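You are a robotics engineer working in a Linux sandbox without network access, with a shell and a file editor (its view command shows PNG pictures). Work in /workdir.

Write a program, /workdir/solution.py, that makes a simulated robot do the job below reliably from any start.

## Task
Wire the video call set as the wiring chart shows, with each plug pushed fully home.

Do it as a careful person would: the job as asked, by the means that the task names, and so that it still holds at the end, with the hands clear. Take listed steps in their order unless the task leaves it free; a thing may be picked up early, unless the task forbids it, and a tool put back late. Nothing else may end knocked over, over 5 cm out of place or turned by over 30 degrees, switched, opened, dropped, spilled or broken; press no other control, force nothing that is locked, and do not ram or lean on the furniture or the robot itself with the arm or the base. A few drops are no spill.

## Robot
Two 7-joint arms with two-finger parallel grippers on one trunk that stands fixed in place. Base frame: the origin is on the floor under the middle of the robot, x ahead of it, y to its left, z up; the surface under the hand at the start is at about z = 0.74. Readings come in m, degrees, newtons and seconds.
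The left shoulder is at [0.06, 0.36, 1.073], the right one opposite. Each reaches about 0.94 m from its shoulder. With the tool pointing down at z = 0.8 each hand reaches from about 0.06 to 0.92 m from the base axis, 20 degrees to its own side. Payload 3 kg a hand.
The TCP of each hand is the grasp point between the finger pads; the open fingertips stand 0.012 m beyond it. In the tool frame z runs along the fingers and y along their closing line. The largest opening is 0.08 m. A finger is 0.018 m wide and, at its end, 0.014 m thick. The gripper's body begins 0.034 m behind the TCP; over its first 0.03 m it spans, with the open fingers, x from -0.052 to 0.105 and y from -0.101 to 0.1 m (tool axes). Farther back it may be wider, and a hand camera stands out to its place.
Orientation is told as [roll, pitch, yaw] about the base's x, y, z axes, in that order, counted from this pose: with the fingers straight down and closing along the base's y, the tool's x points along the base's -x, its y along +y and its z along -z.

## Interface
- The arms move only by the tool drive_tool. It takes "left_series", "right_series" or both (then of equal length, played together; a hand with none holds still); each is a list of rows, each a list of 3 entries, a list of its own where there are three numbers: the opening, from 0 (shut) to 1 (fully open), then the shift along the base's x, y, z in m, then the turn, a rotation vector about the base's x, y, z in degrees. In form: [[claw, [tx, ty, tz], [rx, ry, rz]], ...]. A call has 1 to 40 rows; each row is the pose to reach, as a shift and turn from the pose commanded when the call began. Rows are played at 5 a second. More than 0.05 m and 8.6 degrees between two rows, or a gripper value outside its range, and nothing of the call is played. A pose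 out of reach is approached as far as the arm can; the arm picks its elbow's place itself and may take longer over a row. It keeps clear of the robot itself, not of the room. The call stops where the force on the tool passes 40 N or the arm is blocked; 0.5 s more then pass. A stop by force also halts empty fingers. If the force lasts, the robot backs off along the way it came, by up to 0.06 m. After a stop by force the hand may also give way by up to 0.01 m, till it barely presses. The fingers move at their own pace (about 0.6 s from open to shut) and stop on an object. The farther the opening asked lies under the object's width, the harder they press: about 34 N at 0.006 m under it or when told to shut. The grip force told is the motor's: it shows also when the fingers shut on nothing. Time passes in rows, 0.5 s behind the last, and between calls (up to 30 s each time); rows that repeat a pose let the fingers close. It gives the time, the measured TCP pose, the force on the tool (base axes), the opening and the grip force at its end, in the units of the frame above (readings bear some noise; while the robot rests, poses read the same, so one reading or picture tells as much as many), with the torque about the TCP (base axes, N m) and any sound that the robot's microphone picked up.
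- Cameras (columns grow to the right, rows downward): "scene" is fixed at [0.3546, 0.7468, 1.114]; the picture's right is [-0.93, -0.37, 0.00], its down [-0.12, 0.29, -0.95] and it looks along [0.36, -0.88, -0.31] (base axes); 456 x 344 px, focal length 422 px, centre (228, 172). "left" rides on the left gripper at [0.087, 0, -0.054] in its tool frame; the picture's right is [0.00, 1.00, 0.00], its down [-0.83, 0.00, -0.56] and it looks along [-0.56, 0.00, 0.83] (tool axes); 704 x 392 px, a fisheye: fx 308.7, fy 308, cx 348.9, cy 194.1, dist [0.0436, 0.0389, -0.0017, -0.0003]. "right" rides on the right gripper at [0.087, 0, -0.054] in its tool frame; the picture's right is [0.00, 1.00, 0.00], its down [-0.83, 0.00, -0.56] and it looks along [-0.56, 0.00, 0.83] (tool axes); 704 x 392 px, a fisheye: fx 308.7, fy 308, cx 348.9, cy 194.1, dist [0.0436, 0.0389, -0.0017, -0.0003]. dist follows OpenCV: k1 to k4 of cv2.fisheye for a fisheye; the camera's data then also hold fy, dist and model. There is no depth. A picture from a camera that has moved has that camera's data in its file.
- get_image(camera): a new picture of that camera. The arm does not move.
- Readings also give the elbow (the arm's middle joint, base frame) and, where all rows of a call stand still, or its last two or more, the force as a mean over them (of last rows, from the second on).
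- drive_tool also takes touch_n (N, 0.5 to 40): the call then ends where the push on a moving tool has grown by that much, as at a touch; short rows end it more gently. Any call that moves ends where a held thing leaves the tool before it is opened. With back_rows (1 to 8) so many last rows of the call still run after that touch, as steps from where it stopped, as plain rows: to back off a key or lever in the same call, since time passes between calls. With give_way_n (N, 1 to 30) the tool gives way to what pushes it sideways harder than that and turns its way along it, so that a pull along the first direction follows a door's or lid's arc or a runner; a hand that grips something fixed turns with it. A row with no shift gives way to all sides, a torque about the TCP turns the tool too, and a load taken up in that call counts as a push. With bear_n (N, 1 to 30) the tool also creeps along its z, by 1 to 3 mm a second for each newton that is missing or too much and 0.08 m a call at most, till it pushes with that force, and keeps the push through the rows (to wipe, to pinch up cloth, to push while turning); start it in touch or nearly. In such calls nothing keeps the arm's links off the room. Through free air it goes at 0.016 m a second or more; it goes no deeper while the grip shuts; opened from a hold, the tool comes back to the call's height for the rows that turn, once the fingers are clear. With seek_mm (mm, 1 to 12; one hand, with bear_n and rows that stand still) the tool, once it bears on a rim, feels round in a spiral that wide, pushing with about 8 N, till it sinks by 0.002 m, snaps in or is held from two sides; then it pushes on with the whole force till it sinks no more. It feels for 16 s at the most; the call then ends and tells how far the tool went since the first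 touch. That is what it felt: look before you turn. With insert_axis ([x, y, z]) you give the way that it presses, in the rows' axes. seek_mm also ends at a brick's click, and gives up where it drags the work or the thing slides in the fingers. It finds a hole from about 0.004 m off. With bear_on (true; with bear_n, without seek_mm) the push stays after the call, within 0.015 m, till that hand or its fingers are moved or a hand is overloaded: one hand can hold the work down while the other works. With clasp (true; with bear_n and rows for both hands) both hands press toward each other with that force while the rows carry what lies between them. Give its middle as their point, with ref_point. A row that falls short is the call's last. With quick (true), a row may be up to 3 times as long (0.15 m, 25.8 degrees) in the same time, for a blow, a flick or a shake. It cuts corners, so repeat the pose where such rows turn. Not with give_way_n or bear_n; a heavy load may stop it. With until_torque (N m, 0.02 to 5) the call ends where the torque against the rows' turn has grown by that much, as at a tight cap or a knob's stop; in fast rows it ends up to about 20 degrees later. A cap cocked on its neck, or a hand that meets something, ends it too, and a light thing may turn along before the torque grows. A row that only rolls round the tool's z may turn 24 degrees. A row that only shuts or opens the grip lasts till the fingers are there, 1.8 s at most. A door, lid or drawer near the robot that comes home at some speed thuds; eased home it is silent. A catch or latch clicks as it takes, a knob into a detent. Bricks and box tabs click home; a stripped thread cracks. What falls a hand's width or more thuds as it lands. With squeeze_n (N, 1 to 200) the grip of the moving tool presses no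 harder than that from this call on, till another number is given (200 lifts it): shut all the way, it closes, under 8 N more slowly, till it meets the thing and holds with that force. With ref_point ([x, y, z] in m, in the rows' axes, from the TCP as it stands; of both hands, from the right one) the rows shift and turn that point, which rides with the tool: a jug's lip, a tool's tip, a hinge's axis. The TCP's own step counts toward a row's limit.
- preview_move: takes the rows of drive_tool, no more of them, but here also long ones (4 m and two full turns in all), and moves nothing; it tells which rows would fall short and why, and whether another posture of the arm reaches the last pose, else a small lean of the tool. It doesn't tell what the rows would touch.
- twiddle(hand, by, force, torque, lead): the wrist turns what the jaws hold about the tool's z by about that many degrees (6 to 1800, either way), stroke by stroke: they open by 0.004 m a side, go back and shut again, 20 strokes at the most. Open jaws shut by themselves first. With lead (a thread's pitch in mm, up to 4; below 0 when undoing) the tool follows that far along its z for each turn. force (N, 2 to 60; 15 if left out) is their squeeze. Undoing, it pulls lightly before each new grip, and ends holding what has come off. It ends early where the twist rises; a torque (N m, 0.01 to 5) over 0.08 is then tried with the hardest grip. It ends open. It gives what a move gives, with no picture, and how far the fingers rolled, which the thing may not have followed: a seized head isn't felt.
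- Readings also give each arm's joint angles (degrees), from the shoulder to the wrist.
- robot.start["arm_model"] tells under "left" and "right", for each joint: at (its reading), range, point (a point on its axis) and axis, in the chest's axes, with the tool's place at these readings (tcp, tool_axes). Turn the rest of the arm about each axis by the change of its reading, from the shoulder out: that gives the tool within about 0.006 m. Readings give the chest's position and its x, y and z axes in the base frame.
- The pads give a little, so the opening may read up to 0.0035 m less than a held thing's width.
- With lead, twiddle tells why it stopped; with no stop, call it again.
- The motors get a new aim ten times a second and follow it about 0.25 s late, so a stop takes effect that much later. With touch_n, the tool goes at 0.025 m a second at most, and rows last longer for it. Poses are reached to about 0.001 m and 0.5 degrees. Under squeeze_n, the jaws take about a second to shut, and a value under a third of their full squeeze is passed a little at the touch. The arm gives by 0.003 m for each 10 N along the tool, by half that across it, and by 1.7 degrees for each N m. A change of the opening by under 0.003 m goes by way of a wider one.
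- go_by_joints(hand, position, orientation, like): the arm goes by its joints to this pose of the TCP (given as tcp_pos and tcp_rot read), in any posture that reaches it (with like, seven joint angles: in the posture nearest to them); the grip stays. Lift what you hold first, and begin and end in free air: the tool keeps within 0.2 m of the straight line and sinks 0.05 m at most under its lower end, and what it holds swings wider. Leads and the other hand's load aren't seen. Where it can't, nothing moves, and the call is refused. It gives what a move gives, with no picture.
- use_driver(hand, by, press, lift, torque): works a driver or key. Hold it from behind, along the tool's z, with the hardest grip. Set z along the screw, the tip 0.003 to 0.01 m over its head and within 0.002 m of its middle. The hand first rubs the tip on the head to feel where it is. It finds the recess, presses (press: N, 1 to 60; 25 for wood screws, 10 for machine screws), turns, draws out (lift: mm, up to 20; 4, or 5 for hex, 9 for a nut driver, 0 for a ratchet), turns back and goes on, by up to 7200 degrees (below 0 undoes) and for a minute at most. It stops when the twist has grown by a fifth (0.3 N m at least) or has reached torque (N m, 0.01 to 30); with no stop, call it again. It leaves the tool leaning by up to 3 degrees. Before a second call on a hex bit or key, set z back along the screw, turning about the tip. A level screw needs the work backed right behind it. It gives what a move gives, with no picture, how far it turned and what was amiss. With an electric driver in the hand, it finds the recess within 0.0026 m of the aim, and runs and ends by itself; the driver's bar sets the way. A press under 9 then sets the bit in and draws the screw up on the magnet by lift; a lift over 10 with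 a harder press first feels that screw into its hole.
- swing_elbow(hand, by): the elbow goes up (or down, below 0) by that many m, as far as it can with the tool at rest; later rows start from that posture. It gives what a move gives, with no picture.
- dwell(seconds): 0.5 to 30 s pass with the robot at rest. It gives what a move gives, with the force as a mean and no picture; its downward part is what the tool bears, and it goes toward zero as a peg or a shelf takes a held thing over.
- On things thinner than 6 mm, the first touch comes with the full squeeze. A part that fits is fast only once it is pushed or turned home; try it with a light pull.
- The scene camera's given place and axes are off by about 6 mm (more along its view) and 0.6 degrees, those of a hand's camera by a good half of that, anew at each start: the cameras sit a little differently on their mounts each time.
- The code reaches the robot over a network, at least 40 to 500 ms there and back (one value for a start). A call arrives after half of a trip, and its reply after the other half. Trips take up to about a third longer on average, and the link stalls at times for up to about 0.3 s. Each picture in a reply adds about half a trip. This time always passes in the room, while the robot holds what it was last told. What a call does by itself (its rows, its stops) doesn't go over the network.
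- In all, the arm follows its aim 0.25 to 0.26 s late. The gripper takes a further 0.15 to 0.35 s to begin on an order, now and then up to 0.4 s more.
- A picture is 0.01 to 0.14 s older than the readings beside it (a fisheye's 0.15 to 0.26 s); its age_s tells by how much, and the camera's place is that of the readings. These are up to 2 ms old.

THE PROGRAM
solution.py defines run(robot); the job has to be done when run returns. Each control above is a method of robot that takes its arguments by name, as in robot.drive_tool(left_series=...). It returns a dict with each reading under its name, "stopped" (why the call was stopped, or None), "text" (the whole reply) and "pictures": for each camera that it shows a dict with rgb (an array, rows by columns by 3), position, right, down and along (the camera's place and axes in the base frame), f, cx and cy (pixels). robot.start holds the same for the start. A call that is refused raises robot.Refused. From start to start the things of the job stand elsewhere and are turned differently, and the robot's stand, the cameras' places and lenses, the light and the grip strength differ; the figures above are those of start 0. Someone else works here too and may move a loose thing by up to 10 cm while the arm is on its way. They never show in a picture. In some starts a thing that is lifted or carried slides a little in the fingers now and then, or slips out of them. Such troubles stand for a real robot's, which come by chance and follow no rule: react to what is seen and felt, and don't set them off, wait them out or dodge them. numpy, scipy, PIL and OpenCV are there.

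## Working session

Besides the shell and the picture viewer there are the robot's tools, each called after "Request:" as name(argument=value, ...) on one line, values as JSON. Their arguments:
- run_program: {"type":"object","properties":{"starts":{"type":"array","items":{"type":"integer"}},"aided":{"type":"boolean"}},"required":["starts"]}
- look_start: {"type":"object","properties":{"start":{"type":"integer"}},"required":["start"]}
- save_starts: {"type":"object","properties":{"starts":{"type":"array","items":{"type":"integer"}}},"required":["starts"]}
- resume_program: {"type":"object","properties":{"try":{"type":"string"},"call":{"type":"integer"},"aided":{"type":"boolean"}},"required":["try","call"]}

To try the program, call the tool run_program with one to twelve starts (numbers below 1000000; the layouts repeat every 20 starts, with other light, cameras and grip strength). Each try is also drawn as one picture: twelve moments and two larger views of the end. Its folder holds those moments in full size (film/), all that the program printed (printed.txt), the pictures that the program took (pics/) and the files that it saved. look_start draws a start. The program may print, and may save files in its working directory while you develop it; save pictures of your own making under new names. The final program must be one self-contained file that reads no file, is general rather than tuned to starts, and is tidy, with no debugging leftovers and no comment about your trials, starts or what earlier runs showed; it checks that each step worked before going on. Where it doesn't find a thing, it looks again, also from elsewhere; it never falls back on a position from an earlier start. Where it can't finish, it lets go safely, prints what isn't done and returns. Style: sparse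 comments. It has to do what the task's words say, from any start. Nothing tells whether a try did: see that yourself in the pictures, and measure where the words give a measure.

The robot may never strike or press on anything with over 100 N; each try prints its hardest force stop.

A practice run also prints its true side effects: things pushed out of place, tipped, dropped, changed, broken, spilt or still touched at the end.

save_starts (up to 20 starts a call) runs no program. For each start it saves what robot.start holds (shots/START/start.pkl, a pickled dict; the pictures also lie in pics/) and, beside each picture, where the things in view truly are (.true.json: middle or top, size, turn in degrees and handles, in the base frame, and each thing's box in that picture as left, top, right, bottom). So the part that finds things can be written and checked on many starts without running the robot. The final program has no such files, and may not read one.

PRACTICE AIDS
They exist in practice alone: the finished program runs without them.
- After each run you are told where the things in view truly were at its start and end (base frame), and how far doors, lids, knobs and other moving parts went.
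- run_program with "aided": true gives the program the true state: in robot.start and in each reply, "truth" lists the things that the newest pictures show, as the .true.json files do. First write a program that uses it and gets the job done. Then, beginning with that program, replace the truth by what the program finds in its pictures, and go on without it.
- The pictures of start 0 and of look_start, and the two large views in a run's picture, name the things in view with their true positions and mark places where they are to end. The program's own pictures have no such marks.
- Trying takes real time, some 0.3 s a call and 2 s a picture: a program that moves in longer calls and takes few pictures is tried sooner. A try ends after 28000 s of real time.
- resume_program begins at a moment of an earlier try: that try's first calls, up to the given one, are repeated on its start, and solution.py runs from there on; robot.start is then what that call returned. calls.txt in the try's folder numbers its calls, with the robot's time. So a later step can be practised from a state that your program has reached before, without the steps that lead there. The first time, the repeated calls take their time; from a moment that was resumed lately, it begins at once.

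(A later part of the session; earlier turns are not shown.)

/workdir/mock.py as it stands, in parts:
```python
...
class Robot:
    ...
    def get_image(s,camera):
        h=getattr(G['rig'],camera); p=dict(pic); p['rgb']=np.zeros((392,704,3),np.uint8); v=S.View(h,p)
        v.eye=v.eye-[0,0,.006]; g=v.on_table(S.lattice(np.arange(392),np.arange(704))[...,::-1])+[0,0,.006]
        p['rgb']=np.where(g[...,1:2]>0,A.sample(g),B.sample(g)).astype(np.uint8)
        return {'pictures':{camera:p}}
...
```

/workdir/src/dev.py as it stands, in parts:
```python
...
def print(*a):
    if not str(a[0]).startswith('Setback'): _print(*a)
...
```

View /workdir/runs/045_start158/film.png

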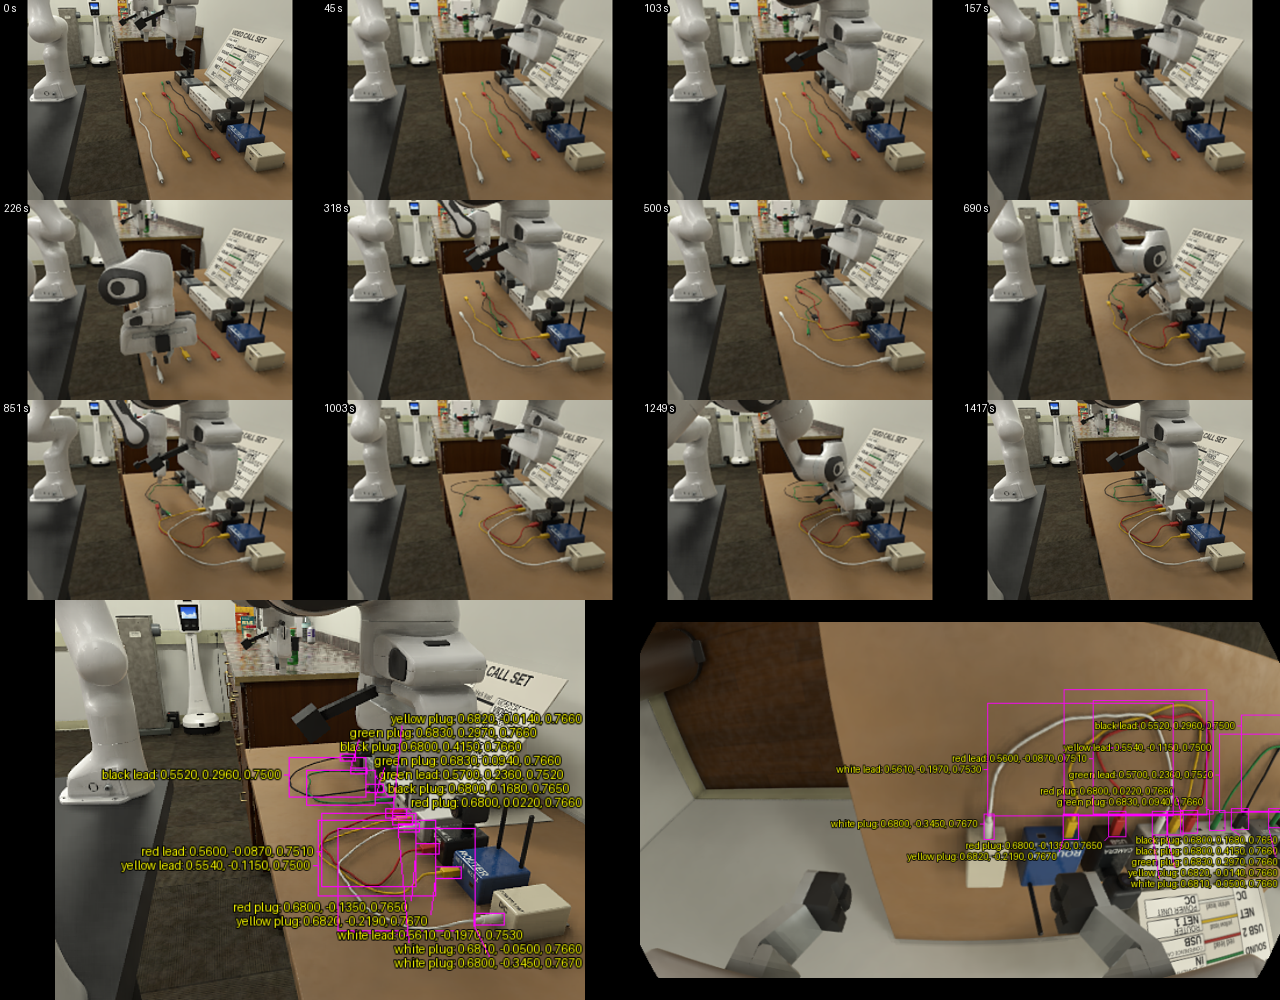

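```bash
cd /workdir && cat runs/045_start158/printed.txt; ls runs/045_start158/pics | wc -l; ls runs/045_start158/pics | head -20; awk '{print $1":"$2":"substr($4,1,3)}' runs/045_start158/calls.txt | tr '\n' ' ' | fold -w 4000; echo; cat src/dev.py; cat build.sh; cat r1.py
```

```text
Setback: stopped in row 4 (left hand): the held thing left the tool; the commanded pose is now the measured one
Setback: stopped in row 13 (left hand): the held thing left the tool; the commanded pose is now the measured one
Setback: the fingers met something beside the black lead
Setback: the fingers did not close on the red lead alone
Setback: the fingers met something beside the black lead
All five leads are wired as the chart shows.
268
000_left.json
000_left.png
000_right.json
000_right.png
000_scene.json
000_scene.png
003_left.json
003_left.png
006_left.json
006_left.png
008_left.json
008_left.png
010_left.json
010_left.png
013_left.json
013_left.png
015_left.json
015_left.png
017_left.json
017_left.png
1:2.1:dri 2:3.8:dri 3:3.9:get 4:8.8:dri 5:9.0:get 6:11.6:dri 7:11.7:get 8:13.5:dri 9:13.7:get 10:16.5:dri 11:16.6:get 12:19.2:dri 13:19.4:get 14:21.1:dri 15:21.3:get 16:23.9:dri 17:25.6:dri 18:25.8:get 19:28.4:dri 20:28.5:get 21:31.1:dri 22:31.3:get 23:33.1:dri 24:33.2:get 25:36.0:dri 26:36.2:get 27:38.8:dri 28:39.0:get 29:40.7:dri 30:40.9:get 31:44.9:dri 32:45.9:swi 33:46.8:swi 34:47.8:swi 35:48.8:swi 36:49.8:swi 37:50.8:swi 38:51.0:get 39:51.2:get 40:60.2:dri 41:62.3:dri 42:62.4:get 43:63.8:dri 44:64.0:get 45:66.9:pre 46:71.6:dri 47:71.8:get 48:73.9:dri 49:76.8:dri 50:78.4:dri 51:78.7:pre 52:81.2:dri 53:82.5:dri 54:84.3:dri 55:89.1:dri 56:90.0:swi 57:91.0:swi 58:92.0:swi 59:93.0:swi 60:94.0:swi 61:95.0:swi 62:95.1:get 63:95.4:get 64:103.2:dri 65:105.3:dri 66:105.5:get 67:106.9:dri 68:107.0:get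 69:109.6:pre 70:114.3:dri 71:114.5:get 72:116.7:dri 73:117.8:dri 74:120.7:dri 75:122.4:dri 76:122.6:pre 77:129.7:dri 78:132.0:dri 79:133.4:dri 80:135.1:dri 81:137.2:dri 82:142.3:dri 83:143.3:swi 84:144.3:swi 85:145.3:swi 86:146.3:swi 87:147.3:swi 88:148.2:swi 89:148.4:get 90:148.7:get 91:156.5:dri 92:159.4:dri 93:159.6:get 94:160.9:dri 95:161.1:get 96:163.9:pre 97:167.0:dri 98:169.9:dri 99:170.1:get 100:172.2:dri 101:175.1:dri 102:176.6:dri 103:176.8:pre 104:184.7:dri 105:186.8:dri 106:188.5:dri 107:190.2:dri 108:192.3:dri 109:195.4:dri 110:198.3:dri 111:199.3:swi 112:200.3:swi 113:201.3:swi 114:202.2:swi 115:203.2:swi 116:204.2:swi 117:204.4:get 118:204.7:get 119:210.9:pre 120:213.0:dri 121:215.3:dri 122:215.4:get 123:216.8:dri 124:217.0:get 125:219.2:pre 126:225.5:dri 127:225.7:get 128:227.8:dri 129:228.9:dri 130:231.8:dri 131:233.5:dri 132:238.2:dri 133:239.6:dri 134:241.1:dri 135:245.2:dri 136:246.7:dri 137:248.2:dri 138:250.1:dri 139:252.8:dri 140:253.8:swi 141:254.8:swi 142:255.7:swi 143:255.9:get 144:256.2:get 145:261.8:pre 146:263.7:dri 147:265.6:dri 148:265.8:get 149:267.2:dri 150:267.4:get 151:269.5:pre 152:273.4:dri 153:273.6:get 154:275.7:dri 155:278.6:dri 156:280.3:dri 157:284.8:dri 158:286.3:dri 159:287.8:dri 160:288.9:dri 161:293.1:dri 162:294.8:dri 163:296.2:dri 164:298.3:dri 165:300.8:dri 166:301.8:swi 167:302.8:swi 168:303.8:swi 169:303.9:get 170:304.2:get 171:309.4:pre 172:311.3:dri 173:313.4:dri 174:313.6:get 175:315.1:dri 176:315.3:get 177:317.8:pre 178:321.9:dri 179:322.1:get 180:324.1:dri 181:325.2:dri 182:327.9:dri 183:329.5:dri 184:334.2:dri 185:335.7:dri 186:337.2:dri 187:338.3:dri 188:342.1:dri 189:343.8:dri 190:345.3:dri 191:347.0:dri 192:349.5:dri 193:350.4:swi 194:351.4:swi 195:352.4:swi 196:352.6:get 197:352.9:get 198:358.0:pre 199:359.9:dri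 200:362.0:dri 201:362.1:get 202:363.5:dri 203:363.7:get 204:366.2:pre 205:370.3:dri 206:370.4:get 207:372.5:dri 208:375.4:dri 209:377.0:dri 210:377.3:pre 211:383.1:dri 212:385.2:dri 213:387.2:dri 214:388.9:dri 215:390.9:dri 216:394.0:dri 217:396.9:dri 218:397.9:swi 219:398.9:swi 220:399.9:swi 221:400.9:swi 222:401.8:swi 223:402.8:swi 224:403.0:get 225:403.3:get 226:407.9:pre 227:409.9:dri 228:412.0:dri 229:412.2:get 230:413.6:dri 231:413.8:get 232:416.3:pre 233:420.6:dri 234:420.8:get 235:423.1:dri 236:424.2:dri 237:427.1:dri 238:428.8:dri 239:433.5:dri 240:435.0:dri 241:436.5:dri 242:437.6:dri 243:446.5:dri 244:448.2:dri 245:449.7:dri 246:451.6:dri 247:454.1:dri 248:455.1:swi 249:456.1:swi 250:457.0:swi 251:457.2:get 252:457.5:get 253:462.0:pre 254:464.0:dri 255:466.1:dri 256:466.3:get 257:467.7:dri 258:467.9:get 259:471.9:pre 260:476.0:dri 261:477.1:dri 262:480.0:dri 263:481.7:dri 264:481.9:pre 265:488.3:dri 266:490.2:dri 267:491.9:dri 268:493.6:dri 269:495.5:dri 270:500.2:dri 271:501.2:swi 272:502.1:swi 273:503.1:swi 274:503.3:get 275:503.6:get 276:508.1:pre 277:510.1:dri 278:512.0:dri 279:512.2:get 280:513.6:dri 281:513.8:get 282:516.1:pre 283:521.2:dri 284:521.4:get 285:523.9:dri 286:526.8:dri 287:528.4:dri 288:531.5:dri 289:534.6:dri 290:536.1:dri 291:537.6:dri 292:538.7:dri 293:543.9:dri 294:545.5:dri 295:547.0:dri 296:549.1:dri 297:551.6:dri 298:551.8:get 299:
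552.0:get 300:557.0:dri 301:559.9:dri 302:562.7:dri 303:567.4:dri 304:572.1:dri 305:576.8:dri 306:578.7:dri 307:580.6:dri 308:582.1:dri 309:584.6:dri 310:586.1:dri 311:588.3:dri 312:590.6:dri 313:590.8:get 314:591.1:get 315:595.8:dri 316:598.7:dri 317:603.4:dri 318:608.1:dri 319:612.8:dri 320:614.7:dri 321:616.2:dri 322:618.2:dri 323:620.5:dri 324:620.7:get 325:621.0:get 326:626.0:dri 327:628.9:dri 328:633.5:dri 329:638.2:dri 330:642.9:dri 331:644.8:dri 332:646.5:dri 333:648.6:dri 334:650.9:dri 335:651.0:get 336:651.3:get 337:654.9:pre 338:656.8:dri 339:659.3:dri 340:659.5:get 341:660.9:dri 342:661.1:get 343:663.1:pre 344:667.4:dri 345:667.6:get 346:670.0:dri 347:672.9:dri 348:674.5:dri 349:679.2:dri 350:680.7:dri 351:682.2:dri 352:683.3:dri 353:687.0:dri 354:688.7:dri 355:690.2:dri 356:692.1:dri 357:694.8:dri 358:695.0:get 359:695.2:get 360:698.9:pre 361:700.8:dri 362:703.4:dri 363:703.6:get 364:705.0:dri 365:705.2:get 366:707.2:pre 367:711.1:dri 368:711.3:get 369:713.6:dri 370:716.5:dri 371:718.2:dri 372:721.4:dri 373:722.7:dri 374:724.6:dri 375:727.7:dri 376:727.9:get 377:728.2:get 378:731.6:pre 379:733.6:dri 380:736.4:dri 381:736.5:get 382:737.9:dri 383:738.1:get 384:740.3:pre 385:744.4:dri 386:744.5:get 387:746.6:dri 388:747.7:dri 389:750.5:dri 390:752.2:dri 391:756.9:dri 392:758.4:dri 393:759.9:dri 394:763.9:dri 395:766.0:dri 396:767.5:dri 397:769.5:dri 398:772.4:dri 399:772.6:get 400:772.9:get 401:775.6:pre 402:777.5:dri 403:780.2:dri 404:780.3:get 405:781.7:dri 406:781.9:get 407:784.4:pre 408:787.9:dri 409:788.1:get 410:790.2:dri 411:791.3:dri 412:793.2:dri 413:794.6:dri 414:796.5:dri 415:800.6:dri 416:800.8:get 417:801.1:get 418:803.8:pre 419:805.7:dri 420:808.0:dri 421:808.1:get 422:809.5:dri 423:809.7:get 424:813.5:pre 425:817.6:dri 426:817.8:get 427:820.1:dri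 428:821.2:dri 429:824.1:dri 430:825.2:dri 431:826.5:dri 432:828.0:dri 433:830.1:dri 434:834.6:dri 435:835.5:swi 436:836.5:swi 437:837.5:swi 438:837.7:get 439:838.0:get 440:840.9:pre 441:842.8:dri 442:845.2:dri 443:845.4:get 444:846.8:dri 445:847.0:get 446:851.0:dri 447:851.2:pre 448:853.9:dri 449:855.0:dri 450:856.0:dri 451:858.3:dri 452:860.0:dri 453:862.1:dri 454:865.2:dri 455:866.2:swi 456:867.2:swi 457:868.2:swi 458:868.3:get 459:868.6:get 460:871.8:pre 461:873.9:dri 462:876.3:dri 463:876.5:get 464:877.9:dri 465:878.1:get 466:883.0:dri 467:883.2:pre 468:885.9:dri 469:887.0:dri 470:889.8:dri 471:891.5:dri 472:891.8:pre 473:902.1:dri 474:904.2:dri 475:905.9:dri 476:907.5:dri 477:909.6:dri 478:913.7:dri 479:914.7:swi 480:915.7:swi 481:916.7:swi 482:916.9:get 483:917.1:get 484:920.1:pre 485:922.2:dri 486:924.5:dri 487:924.6:get 488:926.2:dri 489:926.3:get 490:928.6:pre 491:932.5:dri 492:932.6:get 493:934.6:dri 494:935.7:dri 495:938.6:dri 496:940.2:dri 497:944.5:dri 498:946.0:dri 499:947.5:dri 500:951.4:dri 501:953.1:dri 502:954.6:dri 503:956.7:dri 504:960.0:dri 505:960.2:get 506:960.4:get 507:962.4:pre 508:964.3:dri 509:966.2:dri 510:966.4:get 511:967.8:dri 512:967.9:get 513:970.2:pre 514:973.1:dri 515:974.2:dri 516:977.1:dri 517:978.8:dri 518:979.1:pre 519:988.6:dri 520:990.7:dri 521:992.4:dri 522:994.1:dri 523:996.0:dri 524:1001.1:dri 525:1001.2:get 526:1001.5:get 527:1003.4:pre 528:1005.5:dri 529:1008.0:dri 530:1008.1:get 531:1009.5:dri 532:1009.7:get 533:1011.9:pre 534:1016.4:dri 535:1016.5:get 536:1018.7:dri 537:1021.6:dri 538:1023.3:dri 539:1028.4:dri 540:1029.9:dri 541:1031.4:dri 542:1035.1:dri 543:1036.6:dri 544:1038.1:dri 545:1040.1:dri 546:1043.2:dri 547:1043.4:get 548:1043.7:get 549:1045.5:pre 550:1047.5:dri 551:1049.4:dri 552:1049.6:get 553:1051.0:dri 554:1051.2:get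 555:1053.6:pre 556:1056.3:dri 557:1056.4:get 558:1058.8:dri 559:1061.7:dri 560:1063.3:dri 561:1066.6:dri 562:1068.1:dri 563:1069.6:dri 564:1077.3:dri 565:1079.0:dri 566:1080.5:dri 567:1082.6:dri 568:1086.2:dri 569:1089.7:dri 570:1089.9:get 571:1094.7:dri 572:1097.0:dri 573:1098.6:dri 574:1115.7:dri 575:1116.8:dri 576:1118.9:dri 577:1120.4:dri 578:1122.3:dri 579:1127.0:dri 580:1127.2:get
 581:1130.9:dri 582:1133.8:dri 583:1136.1:dri 584:1137.2:dri 585:1138.9:dri 586:1146.7:dri 587:1147.8:dri 588:1149.9:dri 589:1151.4:dri 590:1153.3:dri 591:1156.4:dri 592:1159.5:dri 593:1159.6:get 594:1163.6:dri 595:1166.8:dri 596:1169.1:dri 597:1170.4:dri 598:1171.5:dri 599:1173.2:dri 600:1183.8:dri 601:1184.9:dri 602:1186.6:dri 603:1188.1:dri 604:1190.0:dri 605:1194.3:dri 606:1194.5:get 607:1199.2:dri 608:1201.5:dri 609:1203.2:dri 610:1220.5:dri 611:1221.6:dri 612:1223.7:dri 613:1225.2:dri 614:1227.3:dri 615:1231.4:dri 616:1231.5:get 617:1236.4:dri 618:1238.7:dri 619:1240.3:dri 620:1249.0:dri 621:1250.1:dri 622:1252.0:dri 623:1253.5:dri 624:1255.6:dri 625:1259.3:dri 626:1263.0:dri 627:1263.1:get 628:1267.8:dri 629:1270.1:dri 630:1271.8:dri 631:1279.1:dri 632:1280.2:dri 633:1282.3:dri 634:1283.8:dri 635:1285.7:dri 636:1289.8:dri 637:1290.0:get 638:1294.7:dri 639:1297.0:dri 640:1298.7:dri 641:1305.8:dri 642:1306.9:dri 643:1309.0:dri 644:1310.5:dri 645:1312.6:dri 646:1316.7:dri 647:1316.8:get 648:1321.5:dri 649:1323.8:dri 650:1325.5:dri 651:1339.7:dri 652:1340.8:dri 653:1343.3:dri 654:1344.8:dri 655:1346.7:dri 656:1351.4:dri 657:1351.5:get 658:1357.2:dri 659:1359.5:dri 660:1361.1:dri 661:1378.2:dri 662:1379.3:dri 663:1381.4:dri 664:1382.9:dri 665:1384.8:dri 666:1389.5:dri 667:1389.7:get 668:1395.2:dri 669:1397.5:dri 670:1399.2:dri 671:1406.8:dri 672:1407.8:dri 673:1409.8:dri 674:1411.2:dri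 675:1413.3:dri 676:1416.0:dri 677:1417.1:dri 


import pickle as _pickle, time as _time
np.set_printoptions(precision=4, suppress=True, linewidth=220)
_D = {'n': 0, 'calls': 0, 'truth': [], 't0': _time.time()}
def log(*a):
    with open('log.txt', 'a') as f: _print(*a, file=f)
_look = Hand.look
def _look2(self):
    r = self.rig.robot.get_image(camera=self.name)
    v = View(self, r['pictures'][self.name])
    _D['n'] += 1; v.n = _D['n']; v.truth = _D['truth'] = r.get('truth', [])
    p = dict(r['pictures'][self.name]); p['rgb'] = cv2.imencode('.png', p['rgb'])[1]
    _pickle.dump(dict(name=self.name, pic=p, tool=v.tool, mount=self.mount, bench=dict(vars(self.bench)), truth=v.truth), open('view%03d.pkl' % v.n, 'wb'))
    log('  . view', v.n, self.name)
    return v
Hand.look = _look2
_play = Rig.play
def _play2(self, paths, **o):
    ok = _play(self, paths, **o); L = self.reply
    extra = {k: v for k, v in L.items() if not k.startswith(('left_', 'right_', 'left joints', 'right joints', 'chest', 'text', 'time', 'truth', 'pic', 'stopped', 'hardest', 'stops'))}
    for h, poses in paths.items():
        if 'pop' in str(L.get('heard')) or 'thud' in str(L.get('heard')) or 'limit' in (L['stopped'] or '') or 'block' in (L['stopped'] or ''): log('EVENT', L['time_s'], L.get('heard'), (L['stopped'] or '')[:110])
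        log('  .', L['time_s'], h.name[0], h.place, h.angles.round(1), 'err', ((h.read('tcp_pos') - poses[-1][0]) * 1e3).round(1), 'F', L[h.name + '_ft_force'], 'gap', h.gap, 'J', np.round(L[h.name + '_joint angles']).astype(int), o or '', '' if ok else 'NOTOK', (L['stopped'] or '')[:110], extra or '')
    return ok
Rig.play = _play2
_adjust = adjust
def adjust(rig, views, reach):
    r = _adjust(rig, views, reach)
    log('adjust', round(r[0], 3), rig.bench.origin, round(rig.bench.yaw, 3), 'mounts', rig.left.mount, rig.right.mount, 'counts', [r[1][n] for n in SOCKETS], 'maxshift', max(abs(p[:2] - [0, SOCKETS[n].y]).max() for n, p in rig.bench.sockets.items()).round(4))
    return r
def _true(bench, truth):
    out = []
    for t in truth:
        if 'plug' in t['name']:
            out.append((t['name'].split()[0], (np.array(t['centre']) - bench.origin) @ bench.axes, wrap(t['yaw'] + 90 - bench.yaw), t.get('tilt')))
    return out
def _s(p): return f"{p.colour} {p.place} yaw {p.yaw:.0f} pitch {angles_of(p.axes)[2]:.1f} sc {p.score:.2f}"
_fit = fit_plug
def fit_plug(guess, views, doubt):
    p = _fit(guess, views, doubt); e = ''
    mid = p.point([(p.shape.tip - BOOT) / 2, 0, 0])
    T = [t for t in _true(views[-1].bench, views[-1].truth) if t[0] == p.colour]
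    if T:
        t = min(T, key=lambda t: np.linalg.norm(t[1] - mid))
        e = f"TRUEERR {((mid - t[1]) @ turn([p.yaw, 0, 0]) * 1e3).round(1)} yaw {wrap(2 * (p.yaw - t[2])) / 2:.0f} tilt {t[3]}"
    log('  fit', [v.n for v in views], _s(p), 'moved', ((p.place - guess.place) @ guess.axes * 1e3).round(1), angles_of(guess.axes.T @ p.axes).round(1), e)
    _pickle.dump((p.colour, guess.place, guess.axes, p.place, p.axes, doubt, [v.n for v in views]), open('fit%03d.pkl' % views[-1].n, 'wb'))
    return p
def _wrap(cls, name, before=None, after=None):
    f = getattr(cls, name)
    def g(self, *a, **k):
        if before: log(before(self, *a, **k))
        try: r = f(self, *a, **k)
        except Setback as e:
            if name in ('perform', 'inspect', 'comb'): log('SETBACK', str(e)[:150])
            raise
        if after: log(after(self, r, *a, **k))
        return r
    setattr(cls, name, g)
_wrap(Job, 'perform', lambda s, t, *a: f"TASK t={s.rig.reply['time_s']} real={_time.time() - _D['t0']:.0f} view {_D['n']} {t.socket} {_s(t.plug)}", lambda s, r, t, *a: f"END {len(s.plugged)}")
_wrap(Job, 'take', lambda s, h, p, g, *a: f"GRASP {h.name} {g.kind} cost {g.cost:.2f} {g.place} {g.angles.round(0)}", lambda s, r, h, p, g, *a: f"  gap {p.colour} {g.kind} {(h.gap - g.width) * 1e3:.1f} force {h.read('grasp_force')}")
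_wrap(Job, 'rake', lambda s, h, *a: f"RAKE {h.name}")
_wrap(Job, 'push_home', None, lambda s, r, h, n, *p: f"PUSH {n} {n in s.plugged} {((h.place - home_pose(s.bench.sockets[n])[0]) * 1e3).round(1)} {s.rig.reply.get('heard')}")
_wrap(Job, 'comb', lambda s, h, *a: f"COMB t={s.rig.reply['time_s']} view {_D['n']} {[x.name for x in h]}", lambda s, r, h, *a: f"NOTE combed to {[x.place[:2].round(2).tolist() for x in h]}")
_wrap(Job, 'lay_down', lambda s, h, p, g, sq, *a: '  . lay' if not sq else f"NOTE roll {angles_of(p.axes)[1]:.0f} {sq:.0f}")
_wrap(Job, 'assign', None, lambda s, r, t: f"  . assign {r[0].name}" if r[1].socket == t.socket else "RELAY")
_wrap(Job, 'insert', None, lambda s, r, h, p, n: f"PLUGGED {n}" if r else "NOTE no-snap")
_wrap(Job, 'inspect', None, lambda s, r, n, *k: f"INSPECTED {n} {n in s.plugged} {len(s.plugged)}")
_wrap(Hand, 'raise_elbow', None, lambda s, r: f"  . elbow {s.name} {s.read('joint angles').round()} {s.read('elbow')} {s.place}")
_wrap(Hand, 'reaches', None, lambda s, r, *a: f"  . reaches {r}")
_locate = locate
def locate(guess, views):
    p = _locate(guess, views)
    _pickle.dump((p.colour, guess.place, guess.axes, p.place, p.axes, [1, 1], [v.n for v in views]), open('fit%03d.pkl' % views[0].n, 'wb'))
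    return p
_print = print
def print(*a):
    if not str(a[0]).startswith('Setback'): _print(*a)
_run = run
def run(robot):
    try: _run(robot)
    except Exception as e:
        import traceback
        log('CRASH', traceback.format_exc()); _print('CRASH', repr(e)[:100])
#!/bin/bash
# build.sh [dev|final] [runfile]
cd /workdir
if [ "$1" = final ]; then cat src/[a-z]_*.py > solution.py; else cat src/[a-z]_*.py src/dev.py $2 > solution.py; fi
cat src/[a-z]_*.py > sol.py
python3 -m py_compile solution.py && wc -l solution.py

def _go(robot):
    robot.start['arm_model'] = _pickle.load(open('/workdir/shots/0/start.pkl', 'rb'))['arm_model']
    job = Job(robot)
    b, m = _pickle.load(open('/workdir/runs/040_start136/cal.pkl', 'rb')); job.bench.__dict__.update(b)
    for h, k, j in zip(job.rig.hands, m, ([9.1, 11.8, 6.5, 113.1, -1.6, 55.2, 16.4], [6.2, -0.2, 4.5, 128.8, 0.0, 51.4, 10.7])): h.easy_posture = j; h.mount = k
    globals()['calibrate'] = lambda rig: None
    job.plugged = WIRED - {'hub NET', 'hub DC'}; job.combings = 3; job.tries['yellow', 'hub NET'] = job.tries['white', 'hub DC'] = 2; job.check = lambda name, push: push or Job.check(job, name, push)
    job.work(); job.finish()
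_run = _go
```

```bash
cd /workdir && cat > probe.py <<'EOF'
def run(robot):
    print(robot.start["text"][:1500])
    for c in ("scene", "left", "right"):
        robot.get_image(camera=c)
EOF
cp probe.py solution.py
```

```text
(no output)
```

Request:
resume_program(try="045_start158", call=450)

```text
start 158: the program ran to its end; ended at 857 s after 3 calls; force stops 1, the hardest at 106 N; side effects: none; picture: runs/046_start158/film.png
truly, at the start (base frame, m): black lead middle [0.656, 0.147, 0.743]; black plug middle [0.668, -0.114, 0.746], turned -177.0 degrees; black plug middle [0.643, 0.409, 0.746], turned 3.0 degrees; green lead middle [0.579, 0.14, 0.743]; green plug middle [0.552, -0.122, 0.746], turned 174.0 degrees; green plug middle [0.606, 0.403, 0.746], turned -6.0 degrees; red lead middle [0.601, -0.024, 0.744]; red plug middle [0.577, 0.237, 0.746], turned 7.0 degrees; red plug middle [0.616, -0.285, 0.746], turned -177.0 degrees; yellow lead middle [0.501, -0.004, 0.743]; yellow plug middle [0.474, 0.258, 0.746], turned 6.0 degrees; yellow plug middle [0.527, -0.266, 0.746], turned -174.0 degrees; white lead middle [0.427, -0.074, 0.743]; white plug middle [0.426, 0.187, 0.746], turned 0.0 degrees; white plug middle [0.427, -0.336, 0.746], turned -180.0 degrees
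truly, at the end (base frame, m): black lead middle [0.53, 0.27, 0.749]; black plug middle [0.524, 0.029, 0.748], turned 180.0 degrees; black plug middle [0.68, 0.415, 0.766], turned -90.0 degrees; green lead middle [0.544, 0.249, 0.746]; green plug middle [0.545, 0.024, 0.746], turned -164.0 degrees; green plug middle [0.683, 0.298, 0.766], turned -91.0 degrees; red lead middle [0.538, -0.118, 0.748]; red plug middle [0.512, 0.099, 0.746], turned -9.0 degrees; red plug middle [0.679, -0.14, 0.766], turned -77.0 degrees; yellow lead middle [0.554, -0.115, 0.752]; yellow plug middle [0.682, -0.014, 0.767], turned -90.0 degrees; yellow plug middle [0.682, -0.219, 0.766], turned -90.0 degrees; white lead middle [0.561, -0.194, 0.752]; white plug middle [0.681, -0.05, 0.766], turned -90.0 degrees; white plug middle [0.681, -0.345, 0.766], turned -90.0 degrees; wiring chart middle [0.942, 0.167, 0.896], turned -93.0 degrees
time_s: 856.0
left_tcp_pos: [0.4967, 0.1761, 0.7809]
left_tcp_rot: [0.1, 0.1, -46.7]
left_ft_force: [0.5, -0.3, -0.5]
left_wrist_torque: [-0.03, 0.01, -0.03]
left_finger_gap: 0.0136
left_grasp_force: 0.0
left_joint angles: [45.0, 24.3, -18.2, 140.0, 23.8, 18.3, -41.1]
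left_elbow: [0.2201, 0.2363, 1.3299]
right_tcp_pos: [0.4981, -0.392, 1.0178]
right_tcp_rot: [0.1, -0.2, 0.4]
right_ft_force: [-0.3, -0.2, 0.3]
right_wrist_torque: [-0.01, 0.03, 0.0]
right_finger_gap: 0.0797
right_grasp_force: 0.0
right_joint angles: [3.8, -15.0, -7.9, 143.4, -2.5, 51.3, -2.6]
right_elbow: [0.0601, -0.3692, 1.3985]
left joints allow a turn about the tool's z of: [230.0, -190.0]
chest position: [0.0001, 0.0, 1.0728]
chest axes: [[1.0, 0.0, 0.0], [0.0, 1.0, 0.0], [0.0, 0.0, 1.0]]
stops so far: 1, the hardest at 106 N
```

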